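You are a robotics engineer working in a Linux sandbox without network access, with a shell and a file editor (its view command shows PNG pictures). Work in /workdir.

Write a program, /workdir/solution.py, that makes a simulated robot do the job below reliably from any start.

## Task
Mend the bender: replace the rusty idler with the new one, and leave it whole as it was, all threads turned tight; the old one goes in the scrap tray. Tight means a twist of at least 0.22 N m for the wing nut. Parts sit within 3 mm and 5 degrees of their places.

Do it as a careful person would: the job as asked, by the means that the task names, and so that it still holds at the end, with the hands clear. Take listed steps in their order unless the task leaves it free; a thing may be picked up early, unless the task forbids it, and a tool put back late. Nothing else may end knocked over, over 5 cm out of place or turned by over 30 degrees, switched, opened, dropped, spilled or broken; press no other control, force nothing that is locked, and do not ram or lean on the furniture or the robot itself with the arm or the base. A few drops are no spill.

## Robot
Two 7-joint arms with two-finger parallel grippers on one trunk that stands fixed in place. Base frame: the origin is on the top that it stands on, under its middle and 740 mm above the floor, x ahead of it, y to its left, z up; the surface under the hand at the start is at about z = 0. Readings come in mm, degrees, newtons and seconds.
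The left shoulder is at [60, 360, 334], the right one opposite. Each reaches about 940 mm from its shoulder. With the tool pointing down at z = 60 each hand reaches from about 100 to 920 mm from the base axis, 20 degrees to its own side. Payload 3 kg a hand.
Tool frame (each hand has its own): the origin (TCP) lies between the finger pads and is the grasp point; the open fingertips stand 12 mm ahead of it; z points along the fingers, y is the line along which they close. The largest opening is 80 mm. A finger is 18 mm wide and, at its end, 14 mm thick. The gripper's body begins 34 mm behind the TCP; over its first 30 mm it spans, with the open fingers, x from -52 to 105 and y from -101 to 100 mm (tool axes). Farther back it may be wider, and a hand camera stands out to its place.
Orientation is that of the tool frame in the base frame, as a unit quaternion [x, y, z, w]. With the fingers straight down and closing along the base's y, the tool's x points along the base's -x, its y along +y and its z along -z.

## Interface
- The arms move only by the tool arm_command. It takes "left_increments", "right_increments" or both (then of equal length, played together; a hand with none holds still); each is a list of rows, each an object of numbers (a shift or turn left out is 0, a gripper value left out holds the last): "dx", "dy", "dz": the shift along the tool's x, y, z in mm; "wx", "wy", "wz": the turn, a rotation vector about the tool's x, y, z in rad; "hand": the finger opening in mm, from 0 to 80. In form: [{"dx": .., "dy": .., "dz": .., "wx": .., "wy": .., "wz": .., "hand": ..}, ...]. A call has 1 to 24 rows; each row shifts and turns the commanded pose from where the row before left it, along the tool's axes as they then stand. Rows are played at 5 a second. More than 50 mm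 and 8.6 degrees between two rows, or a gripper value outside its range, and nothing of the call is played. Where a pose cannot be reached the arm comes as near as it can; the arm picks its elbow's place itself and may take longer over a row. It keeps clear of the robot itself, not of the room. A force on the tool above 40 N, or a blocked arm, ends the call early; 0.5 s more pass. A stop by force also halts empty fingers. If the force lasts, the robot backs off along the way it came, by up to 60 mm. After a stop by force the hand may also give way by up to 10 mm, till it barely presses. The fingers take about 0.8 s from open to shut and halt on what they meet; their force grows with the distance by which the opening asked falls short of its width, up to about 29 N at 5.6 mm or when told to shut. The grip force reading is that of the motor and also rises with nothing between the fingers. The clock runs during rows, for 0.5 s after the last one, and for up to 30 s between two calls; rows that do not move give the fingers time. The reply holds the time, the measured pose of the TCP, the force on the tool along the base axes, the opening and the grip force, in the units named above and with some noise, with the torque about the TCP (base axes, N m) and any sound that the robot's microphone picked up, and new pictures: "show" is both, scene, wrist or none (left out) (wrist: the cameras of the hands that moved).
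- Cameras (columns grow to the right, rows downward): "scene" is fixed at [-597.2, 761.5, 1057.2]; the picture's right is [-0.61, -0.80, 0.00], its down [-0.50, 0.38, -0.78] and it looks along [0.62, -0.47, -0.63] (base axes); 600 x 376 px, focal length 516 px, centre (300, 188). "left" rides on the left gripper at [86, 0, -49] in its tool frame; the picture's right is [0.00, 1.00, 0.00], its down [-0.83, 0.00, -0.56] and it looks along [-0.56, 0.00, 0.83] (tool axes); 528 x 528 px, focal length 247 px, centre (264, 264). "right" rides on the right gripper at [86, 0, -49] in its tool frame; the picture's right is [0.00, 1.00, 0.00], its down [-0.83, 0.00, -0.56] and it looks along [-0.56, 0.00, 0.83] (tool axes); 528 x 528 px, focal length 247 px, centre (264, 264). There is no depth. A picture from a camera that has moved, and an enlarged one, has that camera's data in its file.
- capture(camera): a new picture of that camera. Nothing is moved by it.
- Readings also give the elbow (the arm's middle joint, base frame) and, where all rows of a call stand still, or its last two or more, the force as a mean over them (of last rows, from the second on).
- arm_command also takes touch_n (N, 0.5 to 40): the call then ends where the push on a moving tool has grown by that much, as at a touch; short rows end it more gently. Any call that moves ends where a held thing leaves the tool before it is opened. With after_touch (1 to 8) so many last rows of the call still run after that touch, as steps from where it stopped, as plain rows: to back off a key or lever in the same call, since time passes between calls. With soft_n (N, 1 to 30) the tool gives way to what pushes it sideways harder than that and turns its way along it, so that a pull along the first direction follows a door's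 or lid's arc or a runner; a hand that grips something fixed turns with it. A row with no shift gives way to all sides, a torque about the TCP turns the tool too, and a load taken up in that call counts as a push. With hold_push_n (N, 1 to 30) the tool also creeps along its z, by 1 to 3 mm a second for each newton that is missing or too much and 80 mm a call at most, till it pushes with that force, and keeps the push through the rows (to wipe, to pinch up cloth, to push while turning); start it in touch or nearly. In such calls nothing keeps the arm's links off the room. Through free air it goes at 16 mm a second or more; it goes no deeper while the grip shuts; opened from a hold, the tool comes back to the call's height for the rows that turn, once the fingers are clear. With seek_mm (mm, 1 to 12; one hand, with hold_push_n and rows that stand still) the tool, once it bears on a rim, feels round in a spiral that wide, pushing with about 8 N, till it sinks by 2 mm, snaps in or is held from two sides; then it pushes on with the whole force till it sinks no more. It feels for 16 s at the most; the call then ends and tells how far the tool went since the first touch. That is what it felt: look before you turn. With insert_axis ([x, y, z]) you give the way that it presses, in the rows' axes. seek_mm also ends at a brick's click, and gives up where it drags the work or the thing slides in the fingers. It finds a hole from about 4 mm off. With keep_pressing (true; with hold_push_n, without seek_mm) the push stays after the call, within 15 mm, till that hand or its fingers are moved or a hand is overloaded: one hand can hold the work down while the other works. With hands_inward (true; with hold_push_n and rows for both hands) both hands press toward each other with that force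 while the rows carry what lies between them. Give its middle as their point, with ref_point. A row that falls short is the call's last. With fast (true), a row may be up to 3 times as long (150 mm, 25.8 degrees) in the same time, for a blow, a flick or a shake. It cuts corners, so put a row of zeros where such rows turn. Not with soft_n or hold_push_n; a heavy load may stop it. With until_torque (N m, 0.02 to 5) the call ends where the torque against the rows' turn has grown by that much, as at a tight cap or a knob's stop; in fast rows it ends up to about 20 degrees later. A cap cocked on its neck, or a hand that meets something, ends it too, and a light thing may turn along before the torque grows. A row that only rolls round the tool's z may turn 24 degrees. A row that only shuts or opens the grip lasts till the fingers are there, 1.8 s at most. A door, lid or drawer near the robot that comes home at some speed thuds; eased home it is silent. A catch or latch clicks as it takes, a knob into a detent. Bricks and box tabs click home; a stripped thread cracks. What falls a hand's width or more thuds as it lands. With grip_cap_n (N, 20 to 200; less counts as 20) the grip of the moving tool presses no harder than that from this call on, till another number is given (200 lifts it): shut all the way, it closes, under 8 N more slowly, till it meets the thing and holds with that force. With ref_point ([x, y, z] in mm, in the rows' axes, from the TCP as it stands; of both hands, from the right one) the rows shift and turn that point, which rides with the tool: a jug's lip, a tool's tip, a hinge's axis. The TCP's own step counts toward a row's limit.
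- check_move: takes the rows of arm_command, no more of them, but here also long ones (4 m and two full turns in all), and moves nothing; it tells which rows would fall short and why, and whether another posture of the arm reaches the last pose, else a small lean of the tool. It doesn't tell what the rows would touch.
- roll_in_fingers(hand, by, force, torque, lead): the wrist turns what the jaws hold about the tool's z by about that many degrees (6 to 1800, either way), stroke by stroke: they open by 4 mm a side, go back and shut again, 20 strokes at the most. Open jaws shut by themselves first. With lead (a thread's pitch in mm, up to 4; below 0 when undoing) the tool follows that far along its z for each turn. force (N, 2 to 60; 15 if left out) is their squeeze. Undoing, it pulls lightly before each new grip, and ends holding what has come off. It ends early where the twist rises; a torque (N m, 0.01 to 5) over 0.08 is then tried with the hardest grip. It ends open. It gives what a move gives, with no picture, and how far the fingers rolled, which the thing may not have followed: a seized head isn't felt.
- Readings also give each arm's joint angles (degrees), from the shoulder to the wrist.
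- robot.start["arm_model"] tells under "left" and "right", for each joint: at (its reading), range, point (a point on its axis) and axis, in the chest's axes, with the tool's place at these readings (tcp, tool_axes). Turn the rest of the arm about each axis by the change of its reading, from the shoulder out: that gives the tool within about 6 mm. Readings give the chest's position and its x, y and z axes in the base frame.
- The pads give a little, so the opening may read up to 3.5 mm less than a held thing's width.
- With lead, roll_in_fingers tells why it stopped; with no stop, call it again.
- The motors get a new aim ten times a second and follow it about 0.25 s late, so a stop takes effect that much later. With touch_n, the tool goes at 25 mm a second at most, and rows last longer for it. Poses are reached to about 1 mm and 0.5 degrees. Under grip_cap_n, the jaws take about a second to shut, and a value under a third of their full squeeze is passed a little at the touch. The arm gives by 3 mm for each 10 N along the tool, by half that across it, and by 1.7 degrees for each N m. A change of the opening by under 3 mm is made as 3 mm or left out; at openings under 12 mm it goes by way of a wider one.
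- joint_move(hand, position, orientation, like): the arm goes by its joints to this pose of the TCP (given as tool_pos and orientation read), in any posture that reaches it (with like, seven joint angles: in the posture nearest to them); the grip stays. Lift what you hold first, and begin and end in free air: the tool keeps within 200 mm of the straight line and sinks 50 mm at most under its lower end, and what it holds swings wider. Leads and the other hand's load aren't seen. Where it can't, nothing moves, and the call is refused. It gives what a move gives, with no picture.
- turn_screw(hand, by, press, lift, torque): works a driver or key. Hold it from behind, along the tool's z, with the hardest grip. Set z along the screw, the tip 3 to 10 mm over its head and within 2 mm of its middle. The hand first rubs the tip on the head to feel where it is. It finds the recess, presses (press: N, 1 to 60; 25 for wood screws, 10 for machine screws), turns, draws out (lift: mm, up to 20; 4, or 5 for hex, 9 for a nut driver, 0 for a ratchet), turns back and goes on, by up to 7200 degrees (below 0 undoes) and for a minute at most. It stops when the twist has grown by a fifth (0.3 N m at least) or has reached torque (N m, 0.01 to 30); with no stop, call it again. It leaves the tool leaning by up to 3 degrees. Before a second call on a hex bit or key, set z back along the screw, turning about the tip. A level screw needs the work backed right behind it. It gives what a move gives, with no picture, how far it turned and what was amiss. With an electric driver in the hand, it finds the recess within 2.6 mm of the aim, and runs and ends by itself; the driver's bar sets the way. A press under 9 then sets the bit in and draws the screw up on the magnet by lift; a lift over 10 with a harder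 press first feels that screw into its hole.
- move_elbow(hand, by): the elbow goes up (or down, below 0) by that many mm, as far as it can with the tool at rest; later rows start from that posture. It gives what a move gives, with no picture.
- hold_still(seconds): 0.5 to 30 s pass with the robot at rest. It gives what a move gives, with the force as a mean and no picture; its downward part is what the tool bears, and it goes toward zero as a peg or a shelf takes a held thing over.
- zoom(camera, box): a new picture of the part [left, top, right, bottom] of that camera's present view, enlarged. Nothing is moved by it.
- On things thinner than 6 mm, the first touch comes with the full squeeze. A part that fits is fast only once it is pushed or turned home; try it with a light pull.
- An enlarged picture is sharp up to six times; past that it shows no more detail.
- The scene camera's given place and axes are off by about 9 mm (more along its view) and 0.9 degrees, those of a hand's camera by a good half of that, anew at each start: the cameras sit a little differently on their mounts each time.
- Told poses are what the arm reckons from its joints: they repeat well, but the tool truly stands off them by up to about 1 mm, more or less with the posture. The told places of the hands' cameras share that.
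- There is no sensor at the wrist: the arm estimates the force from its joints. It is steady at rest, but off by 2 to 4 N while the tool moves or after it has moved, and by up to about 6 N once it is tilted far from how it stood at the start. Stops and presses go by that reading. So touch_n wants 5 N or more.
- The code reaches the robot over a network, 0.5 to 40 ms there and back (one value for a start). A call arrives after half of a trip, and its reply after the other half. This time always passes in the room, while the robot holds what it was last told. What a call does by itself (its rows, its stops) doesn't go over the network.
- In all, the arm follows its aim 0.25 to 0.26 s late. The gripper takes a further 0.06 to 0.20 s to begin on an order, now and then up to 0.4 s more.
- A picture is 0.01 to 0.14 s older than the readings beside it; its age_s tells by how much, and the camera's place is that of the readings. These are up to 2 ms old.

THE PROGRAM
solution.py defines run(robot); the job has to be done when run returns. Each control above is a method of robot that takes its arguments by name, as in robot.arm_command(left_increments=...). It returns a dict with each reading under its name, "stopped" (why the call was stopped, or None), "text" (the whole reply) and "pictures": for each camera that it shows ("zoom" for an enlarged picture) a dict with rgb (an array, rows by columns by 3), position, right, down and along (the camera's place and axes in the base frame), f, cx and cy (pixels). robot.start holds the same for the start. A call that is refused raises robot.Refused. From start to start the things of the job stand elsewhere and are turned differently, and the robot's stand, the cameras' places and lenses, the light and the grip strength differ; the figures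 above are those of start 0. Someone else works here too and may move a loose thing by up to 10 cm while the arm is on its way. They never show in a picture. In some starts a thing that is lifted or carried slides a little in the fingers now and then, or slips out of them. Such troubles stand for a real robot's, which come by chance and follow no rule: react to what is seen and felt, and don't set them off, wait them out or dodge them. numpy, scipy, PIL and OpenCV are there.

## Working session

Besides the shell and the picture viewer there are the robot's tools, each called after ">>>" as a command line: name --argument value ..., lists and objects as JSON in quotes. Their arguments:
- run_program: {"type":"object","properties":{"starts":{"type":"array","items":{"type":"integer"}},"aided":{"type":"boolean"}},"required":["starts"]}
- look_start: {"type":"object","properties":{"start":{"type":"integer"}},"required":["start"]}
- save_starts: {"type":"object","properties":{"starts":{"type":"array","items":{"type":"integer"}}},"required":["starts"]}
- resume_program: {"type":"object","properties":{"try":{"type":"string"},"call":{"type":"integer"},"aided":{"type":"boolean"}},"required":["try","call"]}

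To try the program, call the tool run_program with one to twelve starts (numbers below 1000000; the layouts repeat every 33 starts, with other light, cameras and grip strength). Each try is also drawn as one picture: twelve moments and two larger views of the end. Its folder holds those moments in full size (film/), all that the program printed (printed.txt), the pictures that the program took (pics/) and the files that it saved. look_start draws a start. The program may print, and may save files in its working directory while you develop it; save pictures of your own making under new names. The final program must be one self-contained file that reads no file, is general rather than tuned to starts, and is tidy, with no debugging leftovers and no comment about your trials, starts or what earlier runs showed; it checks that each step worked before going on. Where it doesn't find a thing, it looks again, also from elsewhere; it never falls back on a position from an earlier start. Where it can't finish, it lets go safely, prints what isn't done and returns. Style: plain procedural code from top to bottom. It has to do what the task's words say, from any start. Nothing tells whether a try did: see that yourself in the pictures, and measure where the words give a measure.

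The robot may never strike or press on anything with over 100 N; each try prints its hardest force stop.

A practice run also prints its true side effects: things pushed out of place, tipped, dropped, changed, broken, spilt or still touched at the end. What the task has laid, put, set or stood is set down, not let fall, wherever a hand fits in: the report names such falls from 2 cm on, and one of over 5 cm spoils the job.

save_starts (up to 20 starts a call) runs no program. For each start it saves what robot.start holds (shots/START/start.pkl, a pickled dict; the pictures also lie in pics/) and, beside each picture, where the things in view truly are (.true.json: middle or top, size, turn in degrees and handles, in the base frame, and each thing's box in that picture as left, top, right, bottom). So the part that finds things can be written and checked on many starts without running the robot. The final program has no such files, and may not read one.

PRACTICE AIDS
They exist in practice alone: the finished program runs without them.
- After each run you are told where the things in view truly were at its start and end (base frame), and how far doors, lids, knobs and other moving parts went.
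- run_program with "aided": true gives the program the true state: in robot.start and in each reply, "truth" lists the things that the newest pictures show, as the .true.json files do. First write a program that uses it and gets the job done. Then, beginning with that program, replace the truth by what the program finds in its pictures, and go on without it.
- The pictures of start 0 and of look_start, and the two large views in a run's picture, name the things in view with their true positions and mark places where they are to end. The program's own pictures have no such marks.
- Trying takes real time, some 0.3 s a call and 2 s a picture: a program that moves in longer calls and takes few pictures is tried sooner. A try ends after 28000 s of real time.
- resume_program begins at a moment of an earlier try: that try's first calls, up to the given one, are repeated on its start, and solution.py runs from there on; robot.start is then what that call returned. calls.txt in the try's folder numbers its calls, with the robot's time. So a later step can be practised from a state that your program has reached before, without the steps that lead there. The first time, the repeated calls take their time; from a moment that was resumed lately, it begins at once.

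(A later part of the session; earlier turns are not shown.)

```bash
cd /workdir; cat src/40_handle.py
```

```text
# ---------------------------------------------------------------- choosing grips and spots

def bearing(hand, spot):
    """Direction of a spot from a hand's shoulder."""
    return np.degrees(np.arctan2(*(spot[:2] - SHOULDERS[hand])[::-1]))


def easy_yaw(hand, spot):
    """The yaw at which the last joint stands in the middle of its range."""
    return bearing(hand, spot) + (45 if hand == "right" else -45)


def can_wind(hand, spot, yaw, tilt):
    """Whether the wrist can give a hand this yaw; tilted, it can be wound farther clockwise."""
    return (-200 if tilt > 25 and hand == "right" else -150) <= yaw - easy_yaw(hand, spot) <= 150


def arm_span(hand, pose):
    """Distance from the shoulder to the wrist."""
    return np.linalg.norm(pose[:3] - 217 * tool_axes(pose)[:, 2] - np.r_[SHOULDERS[hand], 334])


def grips_for(name, hand, tilts, changes=({},)):
    """Grips on an upright part: its hold, with each of the changes to it, at each tilt and turn of the hand."""
    holds = [{"name": name, "hand": hand, "short": 0, "aside": 0, **HOLDS[kind_of(name)], **change} for change in changes]
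    return [dict(hold, tilt=tilt, turn=turn) for hold in holds for tilt in tilts for turn in hold["turns"] if tilt <= hold["steepest"]]


def pose_at(grip, place, yaw):
    """The pose of a grip on its part at a place."""
    origin, axes = frame_of(grip["name"], place)
    pose = np.r_[origin + grip["height"] * axes[:, 2], yaw, grip["tilt"] + place[5]]
    return shifted(pose, *turned([grip["short"] * np.sign(grip["tilt"]), grip["aside"]], yaw))


def has_failed(pose, within=10):
    """Whether a pose like this one, with its yaw within so many degrees, has given trouble in this step."""
    return any(np.all(np.abs(pose - other) < [20, 20, 20, within, 3]) for other in state["failed poses"])


def is_open(hand, pose, heights, points, lift):
    """Whether the hand has room at a pose and on its way out, and the pose has not given trouble before."""
    way = [pose, *backed_off(pose, lift)]
    return not has_failed(pose) and all(300 < arm_span(hand, stop) < 802 for stop in way) and clearance(heights, points, way) > 0


def poses_at(grip, place, heights):
    """Poses of a grip on its part at a place that clear all else, the easiest first."""
    middle = easy_yaw(grip["hand"], place)
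    if grip["turn"] is None:
        yaws = middle + np.arange(-198, 151, 3)
    else:
        period = 180 if kind_of(grip["name"]) == "nut" else 360
        yaws = middle + wrap(place[3] + grip["turn"] - middle, period) + period * np.array([-1, 0, 1])
    points = hand_points(grip["opening"])
    rated = []
    for yaw in yaws:
        pose = pose_at(grip, place, yaw)
        if can_wind(grip["hand"], place, yaw, grip["tilt"]) and is_open(grip["hand"], pose, heights[0], points, grip["lift"]):
            roomy = [clearance(wider, points, [pose]) > 0 for wider in heights[1:]]
            rated.append((abs(yaw - middle) - 60 * sum(roomy) + 3 * max(325 - arm_span(grip["hand"], pose), 0), pose))
    return [pose for _, pose in sorted(rated, key=lambda pair: pair[0])]


def height_maps(name, give=0):
    """Height maps for handling a part, with ever more room to spare."""
    return [tight_map(name, give, 100), *(height_map(without=[name], margin=margin) for margin in (6, 14))]


def in_reach(hand, pose, lift):
    raised, hover = backed_off(pose, lift)
    return bool(way_to(hand, hover, then=[raised, pose]))


def free_spots(name):
    """Places on the bare bench for a part, the handiest for the right arm first."""
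    taken, tight = (np.maximum(height_map(without=[name], margin=margin, kept=True), state["room"] < margin / 2) > 0
                    for margin in (12, 28))
    cramped = height_map(without=[name], margin=116) > 50
    yaws = {"plate": (0, 90, 180, 270), "crank": (0, 45, 90, -45)}.get(kind_of(name), (0,))
    rated = []
    for yaw in yaws:
        origin = standing(name, 0, 0, 0, yaw)
        footprint = placed(body_points(kind_of(name)), origin)
        for x, y in product(range(150, 511, 15), range(-510, 451, 15)):
            spot = shifted(origin, x, y)
            reach, finger_room = np.linalg.norm(spot[:2] - SHOULDERS["right"]), height_at(state["room"], spot)
            usable = 305 < reach < 760 and finger_room > 30 and y > state["bench side"] + 85
            if usable and not height_at(taken, spot[:3] + footprint).any():
                crowding = sum(max(130 - np.linalg.norm(spot[:2] - place[:2]), 0)
                               for other, place in [*places.items(), *state["kept"].items()] if other != name and place[2] < 5)
                awkward = reach > 720 or finger_room < 48 or height_at(tight, spot[:3] + footprint).any()
                rated.append((np.linalg.norm(spot[:2] - places["bender"][:2] - [130, -150]) + 2 * max(340 - reach, 0)
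                              + crowding + 150 * height_at(cramped, spot) + 1000 * awkward, spot))
    return [spot for _, spot in sorted(rated, key=lambda pair: pair[0])]


def put_poses(grip, targets, heights):
    """Pairs of a target and a pose for it; a nut may face any way there."""
    any_way = kind_of(grip["name"]) == "nut"
    for target in targets:
        for pose in poses_at(dict(grip, turn=None if any_way else grip["turn"], aside=0), target, heights)[:2]:
            yield (np.r_[target[:3], pose[3] - grip["turn"], 0, 0] if any_way else target), pose


def choose_grip(name, targets, grips, give=0):
    """The first of the grips that serves both where the part is and at one of the targets, the roomy ones first."""
    heights = height_maps(name, give)
    for tight, grip in product((False, True), grips):
        sources = poses_at(grip, places[name], heights if tight else heights[1:])
        pose = next((pose for pose in sources[:12] if in_reach(grip["hand"], pose, grip["lift"])), None)
        if pose is None:
            continue
        goals = islice(put_poses(grip, targets, heights), 6)
        if not targets or any(in_reach(grip["hand"], goal, grip["lift"]) for _, goal in goals):
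            return dict(grip, pose=pose)
    return None


# ---------------------------------------------------------------- taking and putting

def descend(hand, pose, force=8, mm=3):
    """Go gently down to a pose; returns how far above it the hand came to bear on something."""
    for _ in range(3):
        if not guarded(hand, pose, mm=mm, touch_n=force):
            break
        lowest = here(hand)[2]
        guarded(hand, shifted(here(hand), z=-1.5), mm=1)
        if here(hand)[2] > lowest - 0.7:
            break
    return here(hand)[2] - pose[2]


def guarded(hand, *way, **options):
    """A move with a part in the fingers: the part has to be there afterwards."""
    stopped = move(hand, *way, **options)
    check_held()
    return stopped


def check_held():
    """Make sure that the held part is in the fingers as it was taken. Low over its seat, they may have caught a pin instead."""
    grip = state["held"]
    if grip and abs(reading(grip["hand"], "width") - grip["width"]) > 3:
        name, width, pose = grip["name"], shut(grip["hand"]), here(grip["hand"])
        at_pins = np.linalg.norm(pose[:2] - seats[name][:2]) < 15 and pose[2] < 112
        state["held"] = dict(grip, width=width) if width > 3 and not (at_pins and width < 15) else None
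        state["astray"].add(name)
        state["failed poses"].clear()
        state["ruled out"].clear()
        places[name] = np.r_[pose[:2], 0, places[name][3:]]
        raise Setback(f"the {name} slipped {'in' if state['held'] else 'out of'} the fingers")


def approach(hand, pose, lift):
    """Go to the spot from which a pose is reached; a pose that gives trouble on the way is not tried again.

    A hand that is wound far clockwise and tilted has its wrist nearly straight; with the elbow leaning out it does not flip over.
    """
    raised, hover = backed_off(pose, lift)
    state["failed poses"].append(pose)
    arrived = travel(hand, hover, then=[raised, pose])
    state["failed poses"].pop()
    if arrived and hand == "right" and pose[3] < easy_yaw(hand, pose) - 150:
        swing_elbow(ELBOW_SWIVEL)
    return arrived


def reach_down(hand, pose, lift):
    state["failed poses"].append(pose)
    follow(hand, [shifted(pose, z=lift)])
    stopped = move(hand, shifted(pose, z=10), touch_n=12) or move(hand, pose, touch_n=12)
    if stopped and here(hand)[2] > pose[2] + 4:
        raise Setback("the fingers met something on the way down")
    follow(hand, [shifted(here(hand), z=1) if stopped else pose])
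    state["failed poses"].pop()


def take(grip):
    """Close the fingers on a part, after a last look at it if it stands loose."""
    name, hand, pose = grip["name"], grip["hand"], grip["pose"]
    if not approach(hand, pose, grip["lift"]):
        raise Setback(f"no way leads to the {name}")
    spread(hand, grip["opening"])
    if not is_seated(name) and is_upright(name):
        offset = pose[:2] - places[name][:2]
        turn = look_again(hand, name)[3]
        pose = np.r_[places[name][:2] + turned(offset, turn), pose[2], pose[3] + turn, pose[4]]
    reach_down(hand, pose, grip["lift"])
    width = shut(hand)
    if width < 3 or abs(width - (grip["width"] or width)) > 2:
        state["failed poses"] += [pose] * (width > 3)
        miss(name, f"the fingers did not close on the {name}")
    load = load_points(name, places[name], shifted(pose, *turned([0, -grip["aside"]], pose[3])))
    state["held"] = dict(grip, width=width, load=load)
    state["parked"].discard(name)
    rep(hand, 'took ' + name)


def lift_out():
    grip = state["held"]
    hand = grip["hand"]
    raised, _ = backed_off(here(hand), grip["lift"])
    if guarded(hand, shifted(here(hand), z=14), mm=2) or guarded(hand, raised, mm=8):
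        raise Setback(f"the {grip['name']} does not come free")
    rep(hand, ' lifted')


def carry_to(goals):
    """Carry the held part to just above the first of the (place, pose) pairs that a way leads to."""
    grip = state["held"]
    untwist()
    for place, pose in islice(goals, 12):
        if approach(grip["hand"], pose, grip["lift"]):
            return place, pose
    raise Setback(f"no way leads to a place for the {grip['name']}")


def goals_for(targets):
    return put_poses(state["held"], targets, height_maps(state["held"]["name"]))


def let_go(place):
    grip = state["held"]
    places[grip["name"]], state["held"] = place, None
    play(grip["hand"], [{"hand": grip["opening"]}])
    follow(grip["hand"], backed_off(here(grip["hand"]), grip["lift"]))


def set_down(goals):
    """Stand the held part on the bench or in the tray, at one of the (place, pose) pairs."""
    hand, name = state["held"]["hand"], state["held"]["name"]
    place, pose = carry_to(goals)
    guarded(hand, shifted(pose, z=min(here(hand)[2] - pose[2], 18)), touch_n=12)
    gap = descend(hand, shifted(pose, z=-8), force=6, mm=1.5) - 8
    rep(hand, 'set %s gap %.1f' % (name, gap))
    if gap > 18:
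        state["failed poses"].append(pose)
        raise Setback(f"something lies under the {name}")
    state["parked"].add(name)
    let_go(np.r_[place[:2] + here(hand)[:2] - pose[:2], place[2:]])


def seek(hand, push=10, radius=4):
    """Feel round for the pin under the held part."""
    down = tool_frame(hand)[1].T @ [0, 0, -1]
    play(hand, [{}] * 4, hold_push_n=push, seek_mm=radius, insert_axis=down.tolist())
    rep(hand, ' seek')
    check_held()


def wiggle(hand, swing):
    """Turn the held part to and fro, ever wider, until it sinks."""
    start = here(hand)
    for yaw in np.array([0.3, -0.3, 0.6, -0.6, 1, -1, 0]) * swing:
        for pose in subdivide(here(hand), [np.r_[here(hand)[:3], start[3] + yaw, start[4]]], 1, 8):
            guarded(hand, np.r_[here(hand)[:3], pose[3:]], degrees=min(swing / 3, 3))
            if here(hand)[2] < start[2] - 1.2:
                return


def slide_on(seat):
    """Lower the held part over its pins to its seat; where it hangs, feel for them and wiggle it."""
    hand, kind = state["held"]["hand"], kind_of(state["held"]["name"])
    _, pose = carry_to(goals_for([seat]))
    swings = {"plate": [3, 6, 12], "crank": [12, 25, 48]}.get(kind, [])
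    for attempt in range(7):
        gap = descend(hand, np.r_[here(hand)[:2] if attempt else pose[:2], pose[2] - 4, here(hand)[3:]]) - 4
        rep(hand, 'slide %s gap %.1f' % (kind, gap))
        if gap < SEATED_GAPS[kind]:
            return
        if attempt % 2 == 0 and swings:
            wiggle(hand, swings.pop(0))
            rep(hand, ' wiggled')
        else:
            seek(hand)
    raise Setback(f"the {state['held']['name']} does not go onto its seat")


def press_home():
    """Push the held cap down until it snaps."""
    for _ in range(12):
        guarded("right", shifted(here("right"), z=-2), mm=1)
        rep('right', ' press')
        if "snap" in state["last sound"]:
            return
        if state["reply"]["stopped"] or reading("right", "wrist_force")[2] > 38:
            break
    raise Setback("the cap does not snap on")


def loose_poses(name):
    """Poses that pinch a part in any attitude, each with the best few tilts at which to put it down.

    First come those that leave it so nearly upright that it settles on its foot; the others leave it on its side.
    """
    kind, (origin, axes) = kind_of(name), frame_of(name, places[name])
    pointer = axes[:, 2] if abs(axes[2, 2]) < 0.9 else axes[:, 0]
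    ends = np.arange(-30, 56, 5)
    ups = np.array([tool_axes([0, 0, 0, 0, end])[2] for end in ends])
    rated = []
    for (rank, point), turn in product(enumerate(PINCH_POINTS[kind]), range(0, 360, 15)):
        spot = origin + axes @ point
        off_easy = wrap(np.degrees(np.arctan2(pointer[1], pointer[0])) + turn - easy_yaw("right", spot) + 25) - 25
        for tilt in range(-35, 56, 15 if turn % 90 else 5):
            pose = np.r_[spot, easy_yaw("right", spot) + off_easy, tilt]
            if not can_wind("right", spot, *pose[3:]):
                continue
            rises = np.clip(ups @ (axes[:, 2] @ tool_axes(pose)), -1, 1)
            slopes = np.degrees(np.arccos(np.abs(rises) if kind == "idler" else rises))
            costs = np.where(slopes < SETTLES[kind], slopes, 60 + np.abs(slopes - 90) / 2) + 0.05 * np.abs(ends - tilt)
            cost = max(costs.min(), 12) + 0.1 * abs(tilt - 10) + 0.03 * abs(off_easy) + 8 * rank + 30 * bool(turn % 90)
            rated.append((cost, pose, ends[costs.argsort()[:np.count_nonzero(costs < costs.min() + 25):2]]))
    return [entry[1:] for entry in sorted(rated, key=lambda entry: entry[0])]


def loose_grips(name):
    """Grips on a part in any attitude for which the hand has room, at last also among the clutter."""
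    maps = [height_map(without=left_out, margin=2) for left_out in ([name], [name, "clutter"])]
    for heights, (pinch, ends) in product(maps, loose_poses(name)):
        for spare, raised in product((16, 8), (0, 3, 6, 9)):
            pose = shifted(pinch, z=raised)
            x, y, z = load_points(name, places[name], pose).T
            opening = min(2 * np.abs(y[(np.abs(x) < 13) & (z < 8)]).max(initial=0) + spare, 81)
            fits = spare < opening <= 80 and z[np.abs(x) < 55].min() > -36
            if fits and is_open("right", pose, heights, hand_points(opening), 30):
                yield dict(name=name, hand="right", pose=pose, opening=opening, width=None, height=0, aside=0, lift=30, ends=ends)
                break


def loose_goals(tilts):
    """Roomy spots on the bare bench, with their poses at one of the tilts, for the held part however it is held."""
    grip = state["held"]
    name, hand, points = grip["name"], grip["hand"], np.vstack([hand_points(grip["opening"]), grip["load"]])
    spots = free_spots(name)
    for tilt, margin in product(tilts, (50, 16, 6)):
        heights = np.maximum(height_map(without=[name], margin=margin), CLUTTER_HEIGHT * (state["room"] < margin))
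        for spot, turn in product(spots[::len(spots) // 60 + 1], (0, -50, 50, -100, -140) if tilt > -10 else (100, 50, 140, -140)):
            pose = np.r_[spot[:3], easy_yaw(hand, spot) + turn, tilt]
            pose[2] = 1 - (points @ tool_axes(pose)[2]).min()
            if np.linalg.norm(spot[:2] - places[name][:2]) > 40 and is_open(hand, pose, heights, points, 16):
                yield spot, pose


def stand_up(name):
    """Take a part however it lies, tilt it towards its foot as far as the hand can, and put it down. False if no grip reaches it."""
    grip = next((grip for grip in islice(loose_grips(name), 40) if in_reach("right", grip["pose"], grip["lift"])), None)
    if grip:
        log('upend', name, grip["pose"], 'end', grip["ends"], 'opening %.0f' % grip["opening"])
        take(grip)
        lift_out()
        state["astray"].add(name)
        set_down(loose_goals(grip["ends"]))
    return bool(grip)


# ---------------------------------------------------------------- the wing nuts

def nut_grip(name, tilt):
    return grips_for(name, "right", [tilt])[0]


def clear_yaws(name):
    """Stretches of yaw (tilt, low, high) in which the hand clears everything at a nut, the best first.

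    A tilted hand may have its camera turned away from the shoulder; the wrist manages that best wound clockwise.
    In the last of them the hand passes the light leaflet with nothing to spare.
    """
    seat, points, stretches = seats[name], hand_points(HOLDS["nut"]["opening"]), []
    for give, (tilt, least, most) in product((0, LEAFLET_GIVE), ((0, -140, 140), (16, -140, 140), (32, -224, 110))):
        heights, yaws = tight_map(name, give, 103), easy_yaw("right", seat) + np.arange(least, most + 1, 2)
        poses = [pose_at(nut_grip(name, tilt), seat, yaw) for yaw in yaws]
        clear = [clearance(heights, points, [pose]) > 0 and arm_span("right", pose) > 315 for pose in poses]
        edges = np.flatnonzero(np.diff(np.r_[0, clear, 0])).reshape(-1, 2)
        spans = [yaws[first:last] for first, last in edges if last - first > 25]
        found = [(tilt, max(span[0], span.mean() - 84), min(span[-1], span.mean() + 84)) for span in spans]
        stretches += sorted(found, key=lambda stretch: stretch[1] - stretch[2])
    return stretches


def come_to_nut(grip, place, swing):
    """Bring the hand above a nut's place, at the high end of its swing; returns the pose there, or None."""
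    pose = pose_at(grip, place, swing[2] - 6)
    untwist()
    return pose if not has_failed(pose, 3) and approach("right", pose, grip["lift"]) else None


def narrow_swing(name, yaw):
    """Give up an end of the hand's swing at a nut if the hand has just fallen short of it."""
    swing, short = state["swing"][name], yaw - here("right")[3]
    if abs(short) > 3:
        swing[2 if short > 0 else 1] -= np.sign(short) * min(abs(short) + 2, swing[2] - swing[1] - 46)


def stroke_to(name, yaw, **options):
    """Turn the held nut to a yaw of the hand, following its thread."""
    start, nut, swing = here("right"), places[name], state["swing"][name]
    rise = (yaw - start[3]) / 360 * THREAD_PITCH
    stopped = move("right", np.r_[start[:2], start[2] + rise, yaw, swing[0]], **options)
    reached = here("right")[3]
    nut[2:4] += (reached - start[3]) * np.array([THREAD_PITCH / 360, 1])
    if not stopped:
        narrow_swing(name, yaw)
    rep('right', 'stroke %.0f %.1f' % (reached - start[3], nut[2]))
    return stopped


def next_hold(wings, start, end):
    """The yaw nearest to `start` at which the fingers can take the hub between the wings, or the wing tips."""
    for yaw in np.linspace(start, end, int(abs(end - start)) + 1)[:-10]:
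        if not 20 < abs(wrap(wings - yaw, 180)) < 80:
            return yaw
    return start


def grasp_nut(name, start, end):
    """Swing the open hand back for a stroke from yaw `start` to `end`, and shut it. True if it has the hub.

    The width tells how the wings stand: pads that shut beside the hub push them to within 21 degrees.
    """
    nut, tilt = places[name], state["swing"][name][0]
    pose = pose_at(nut_grip(name, tilt), nut, next_hold(nut[3], start, end))
    pace = dict(degrees=7) if tilt > 20 else dict(degrees=12 if tilt else 20, fast=True)
    if move("right", shifted((here("right") + pose) / 2, z=2), pose, **pace):
        raise Setback(f"the hand met something at the {name}")
    narrow_swing(name, pose[3])
    pose[3] = here("right")[3]
    if np.abs(here("right") - pose).max() > 1:
        move("right", pose)
    width = shut("right")
    if width < 12:
        miss(name, f"the {name} is not between the fingers")
    slant = wrap(nut[3] - here("right")[3], 180)
    expected = (0, 21) if width < 18 else (70, 90) if width > 35 else (21, 70)
    nut[2:4] += (np.copysign(np.clip(abs(slant), *expected), slant) - slant) * np.array([THREAD_PITCH / 360, 1])
    rep('right', '  grasp %.0f' % slant)
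    return width < 18


def comes_off():
    """Pull lightly at the held nut: a free one follows, one on its thread does not."""
    start = here("right")
    move("right", shifted(start, z=4), mm=2)
    free = here("right")[2] - start[2] > 1.2 and reading("right", "width") > 12
    rep('right', '  pull %.1f' % (here("right")[2] - start[2]))
    if not free:
        move("right", shifted(here("right"), z=-4), mm=2)
    return free


def reach_nut(name):
    """Bring the open hand down round a nut on its stud, leaning as little as leaves it room to swing."""
    for (tilt, low, high), less in product(clear_yaws(name), (0, 6, 12)):
        grip, swing = nut_grip(name, tilt), [tilt, low, high - less]
        pose = come_to_nut(grip, places[name], swing)
        if pose is not None:
            state["swing"][name] = swing
            log('range', np.array(swing))
            spread("right", grip["opening"])
            reach_down("right", pose, grip["lift"])
            return
    raise Setback(f"the hand has no room to turn the {name}")


def unscrew(name):
    """Undo a wing nut stroke by stroke, until it is free in the fingers."""
    swing, nut, seat = state["swing"][name], places[name], seats[name]
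    for _ in range(90):
        by_hub = grasp_nut(name, swing[1], swing[2])
        stroke_to(name, swing[2])
        if by_hub and nut[2] > seat[2] + 6 and comes_off():
            grip, yaw = nut_grip(name, swing[0]), here("right")[3]
            state["held"] = dict(grip, turn=wrap(yaw - nut[3], 180), load=load_points(name, nut, pose_at(grip, nut, yaw)))
            return
        spread("right", HOLDS["nut"]["opening"])
        if nut[2] > seat[2] + 11:
            break
    miss(name, f"the {name} does not come off")


def start_thread(name):
    """Set the held nut on its stud and turn it until the thread has caught it."""
    (tilt, low, _), tip, turn = state["swing"][name], shifted(seats[name], z=8), state["held"]["turn"]
    pose = come_to_nut(state["held"], tip, state["swing"][name])
    if pose is None:
        raise Setback(f"no way leads to the stud of the {name}")
    for attempt in range(4):
        gap = descend("right", np.r_[here("right")[:2] if attempt else pose[:2], pose[2] - 4, pose[3:]], force=6, mm=1.5) - 4
        rep('right', 'nut on gap %.1f' % gap)
        if attempt:
            seek("right", push=8, radius=3)
        start = here("right")
        guarded("right", np.r_[start[:2], start[2] - 0.5, max(low, start[3] - 120), tilt])
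        rep('right', ' turned')
        guarded("right", shifted(here("right"), z=1.5))
        if not comes_off():
            stroke = here("right")[3] - start[3]
            places[name] = np.r_[tip[:2], tip[2] - 0.5 + stroke / 360 * THREAD_PITCH, here("right")[3] - turn, 0, 0]
            state["held"] = None
            return
        guarded("right", np.r_[here("right")[:2], pose[2] + 6, pose[3:]])
    raise Setback(f"the {name} does not catch its thread")


def tighten(name):
    """Run a nut down its thread and twist it home. Returns the twist at the end of each slow stroke, read four times.

    The twist is the drop in torque on letting go; under load it flutters and sags.
    """
    swing, nut, seat, hold = state["swing"][name], places[name], seats[name], HOLDS["nut"]
    twists = []
    for _ in range(90):
        spread("right", hold["opening"])
        by_hub = grasp_nut(name, swing[2], swing[1])
        if nut[2] > seat[2] + 1.6 and not stroke_to(name, swing[1], until_torque=0.8):
            continue
        if stroke_to(name, swing[1], degrees=4, until_torque=0.4 if by_hub else 0.25):
            stroke_to(name, max(here("right")[3] - (12 if by_hub else 3), swing[1]), degrees=2)
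        nut[2] = max(nut[2], seat[2])
        replies = [state["reply"], *(state["robot"].hold_still(seconds=0.5) for _ in range(3))]
        play("right", [{"hand": hold["opening"]}])
        twists.append(np.array([reply["right_torque"][2] for reply in replies]) - reading("right", "torque")[2])
        log('   twist %.2f' % twists[-1].mean(), by_hub, *twists[-1].round(2))
        if twists[-1].mean() > TIGHT_TWIST or len(twists) == 30:
            if swing[0] > 20:
                move("right", np.r_[here("right")[:3] + [0, 0, 2], swing[2] - 6, swing[0]], degrees=7)
            follow("right", backed_off(here("right"), hold["lift"]))
            return np.array(twists)
        if twists[-1][0] > 0.12 and by_hub:
            nut[3] = here("right")[3] + 25
    raise Setback(f"the {name} does not run down its thread")
```

```bash
cd /workdir; cat src/50_run.py
```

```text
# ---------------------------------------------------------------- the job

def pick_up(name, targets, grips, give=0):
    """Take a part with one of the grips that also serves at one of the targets; False if there is none."""
    grip = choose_grip(name, targets, grips, give)
    if grip:
        log('grip', grip['hand'], grip['pose'], [grip[k] for k in ('opening', 'height', 'short', 'aside')])
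        take(grip)
        lift_out()
    return bool(grip)


def handy_spots(name, tilt=0):
    """Free spots from which the right hand can take a part again with room to spare."""
    heights = height_maps(name)[1:]
    grip, spots = grips_for(name, "right", [tilt])[0], free_spots(name)
    return list(islice((spot for spot in spots if any(put_poses(grip, [spot], heights))), 40)) or spots


def keep_room(name):
    """Keep a spot free for a big part, so that the small ones do not take it."""
    for spot in handy_spots(name)[:1]:
        state["kept"][name] = spot


def relay(name, tilt):
    """Move a part that stands awkwardly to a handy spot, by any hold of either hand. False if none reaches it."""
    spots, changes = handy_spots(name, tilt), [{}, *SPARE_HOLDS[kind_of(name)]]
    tilts = sorted(range(-35, 61, 5), key=abs)
    untwist()
    if places[name][1] > 150 and not is_seated(name):
        stand_aside(places[name])
    for give, hand in product((0, LEAFLET_GIVE), ("right", "left")):
        targets = spots if hand == "right" else sorted(spots, key=lambda spot: abs(spot[1] - 100))
        if (hand == "right" or travel("right", RIGHT_ASIDE)) and pick_up(name, targets, grips_for(name, hand, tilts, changes), give):
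            set_down(goals_for(targets))
            stand_aside(seats["far nut"])
            return True
    return False


def dig_out(name):
    """Stand a part on a free spot by any pinch; if none reaches it, move the nearest other part away."""
    if not stand_up(name):
        movable = state["parked"] - {name, "rusty idler"} | ({"crank"} if name == "cap" else set())
        gaps = {other: np.linalg.norm(middle_at(other, places[other]) - middle_at(name, places[name])) - radius_of(kind_of(other))
                for other in movable}
        if min(gaps.values(), default=99) > 70 or not relay(min(gaps, key=gaps.get), 0):
            state["failed poses"].clear()
            miss(name, f"no grip reaches the {name}")


def fetch(name, targets, tilts=PLAIN_TILTS):
    """Take a part with a grip that serves at one of the targets, by way of a handier spot if need be."""
    for _ in range(3):
        untwist()
        if pick_up(name, targets, grips_for(name, "right", tilts)):
            return
        if not relay(name, tilts[0]) and not is_seated(name):
            dig_out(name)
            raise Setback(f"the {name} was hard to get at")
    raise Setback(f"no grip reaches the {name}")


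def park(name):
    spots = [state["kept"].pop(name)] if name in state["kept"] else []
    spots += handy_spots(name, state["swing"][name][0] if name in state["swing"] else 0)
    if all(np.linalg.norm(places[name][:3] - spot[:3]) > 12 for spot in spots):
        fetch(name, spots)
        set_down(goals_for(spots))


def park_nut(name):
    if is_seated(name):
        reach_nut(name)
        spots = handy_spots(name, state["swing"][name][0])
        unscrew(name)
        lift_out()
        set_down(goals_for(spots))
    else:
        park(name)


def in_tray(name):
    tray = places["tray"]
    return np.all(np.abs(turned(places[name][:2] - tray[:2], -tray[3])) < [45, 65]) and places[name][2] < 10


def scrap(name):
    tray = places["tray"]
    targets = [standing(name, *tray[:2] + turned([x, y], tray[3]), 4) for x in (15, 26, 0) for y in (20, 40, 0, -20)]
    tilts = (*PLAIN_TILTS, 32)
    if not in_tray(name):
        fetch(name, targets, tilts)
    elif not (is_upright(name) and pick_up(name, targets, grips_for(name, "right", tilts))):
        if stand_up(name):
            raise Setback(f"the {name} lay askew in the tray")
        return
    set_down(goals_for(targets))
    places["tray"], score = refine([photograph("right")], "tray", tray, 10)
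    log('tray', places["tray"] - tray, '%.2f' % score)
    if score < 0.15 or not in_tray(name):
        raise Setback("the tray is not where it was")


def fit(name):
    fetch(name, [seats[name]])
    slide_on(seats[name])
    if name == "cap":
        press_home()
    let_go(seats[name].copy())


def fit_crank(name):
    """Put the crank on its shaft, and turn it to where it pointed before."""
    seat = seats[name]
    if not is_seated(name) or places[name][2] > seat[2]:
        fit(name)
    for _ in range(3):
        guesses = np.array([shifted(seat, yaw=yaw) for yaw in range(-180, 180)])
        scores = match(views_of(places["bender"]), name, guesses, GRAINS[name])
        places[name] = guesses[scores.argmax()]
        log('crank', places[name] - seat, '%.2f' % scores.max())
        if scores.max() < 0.15:
            miss(name, "the crank is not on its shaft")
        if abs(places[name][3] - seat[3]) < 2.5:
            return
        grip = choose_grip(name, [], grips_for(name, "right", PLAIN_TILTS))
        if not grip:
            break
        take(grip)
        guarded("right", shifted(here("right"), yaw=seat[3] - places[name][3]), degrees=4)
        let_go(seat.copy())
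    raise Setback("the crank does not point where it did")


def fit_cap(name):
    """Press the cap on; a crank that had to make way for it goes on again first."""
    if not is_seated("crank"):
        park(name)
        if not persist(fit_crank, "crank"):
            raise Setback("the crank is not on its shaft")
    fit(name)


def fit_nut(name):
    """Screw a nut on tight.

    One that comes to bear with its wings where the hand cannot drive them only rubs in the pads: it is taken off to start anew.
    """
    if is_seated(name):
        reach_nut(name)
    else:
        fetch(name, [], [state["swing"][name][0]])
        start_thread(name)
    twists = tighten(name)
    if twists[-1].mean() <= TIGHT_TWIST:
        if twists[-16:, 0].mean() > 0.05:
            park_nut(name)
        raise Setback(f"the {name} does not come tight")


def free_hands():
    """After a setback: lay a held part on the bench, open the fingers and back away."""
    for _ in range(3):
        try:
            if state["held"]:
                lift_out()
                set_down(loose_goals([here(state["held"]["hand"])[4]]))
        except (Setback, state["robot"].Refused) as setback:
            print(setback)
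            log('SETBACK freeing', setback)
    grip, state["held"] = state["held"], None
    if grip:
        move(grip["hand"], shifted(here(grip["hand"]), z=5 - here(grip["hand"])[2]), mm=4, touch_n=8)
        places[grip["name"]] = np.r_[here(grip["hand"])[:2], 0, places[grip["name"]][3:]]
    for hand in SHOULDERS:
        if clearance(height_map(), hand_points(60), [here(hand)]) < 55:
            spread(hand, float(np.clip(reading(hand, "width") + 12, 52, 72)))
            move(hand, *backed_off(here(hand), 30), touch_n=20)


def recover(name):
    """After a setback: look the bench over anew, find a part that is loose or has gone astray, and stand it up."""
    stand_aside(seats["far nut"])
    untwist()
    map_bench(overview())
    for _ in range(6):
        if name in state["astray"] or not is_seated(name):
            search(name)
        if is_upright(name) or (name == "rusty idler" and in_tray(name)):
            return
        dig_out(name)
    raise Setback(f"the {name} does not stay upright")


def persist(step, *names):
    """Do a step of the job, picking up again after setbacks. True once it is done."""
    for attempt in range(10):
        try:
            if attempt and names:
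                recover(*names)
            step(*names)
            state["failed poses"].clear()
            state["ruled out"].clear()
            state["clutter"] = False
            return True
        except (Setback, state["robot"].Refused) as setback:
            print(setback)
            log('SETBACK', setback)
            rep('right')
            free_hands()
    return False


STEPS = [
    ("take off the cap", park, "cap"), ("take off the crank", park, "crank"),
    ("undo the near wing nut", park_nut, "near nut"), ("undo the far wing nut", park_nut, "far nut"),
    ("take off the top plate", park, "plate"), ("put the rusty idler in the scrap tray", scrap, "rusty idler"),
    ("fit the new idler", fit, "new idler"), ("fit the top plate", fit, "plate"),
    ("tighten the far wing nut", fit_nut, "far nut"), ("tighten the near wing nut", fit_nut, "near nut"),
    ("fit the crank", fit_crank, "crank"), ("press on the cap", fit_cap, "cap"),
]


def begin(robot):
    places.clear()
    seats.clear()
    state.update({"robot": robot, "reply": robot.start, "yaw": {hand: 0 for hand in SHOULDERS}, "held": None,
                  "last sound": "", "clutter": False, "wood": {}, "mount": {hand: np.zeros(6) for hand in SHOULDERS}, "bench end": 750,
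                  "room": np.full(MAP_SIZE, np.inf),
                  "swing": {}, "kept": {}, "parked": set(), "astray": set(), "failed poses": [], "ruled out": []})


def run(robot):
    begin(robot)
    to_do = list(STEPS)
    if persist(survey):
        keep_room("plate")
        while to_do and persist(*to_do[0][1:]):
            del to_do[0]
    persist(overview)
    print("Not done: " + "; ".join(step[0] for step in to_do) if to_do else "The bender is mended.")
```

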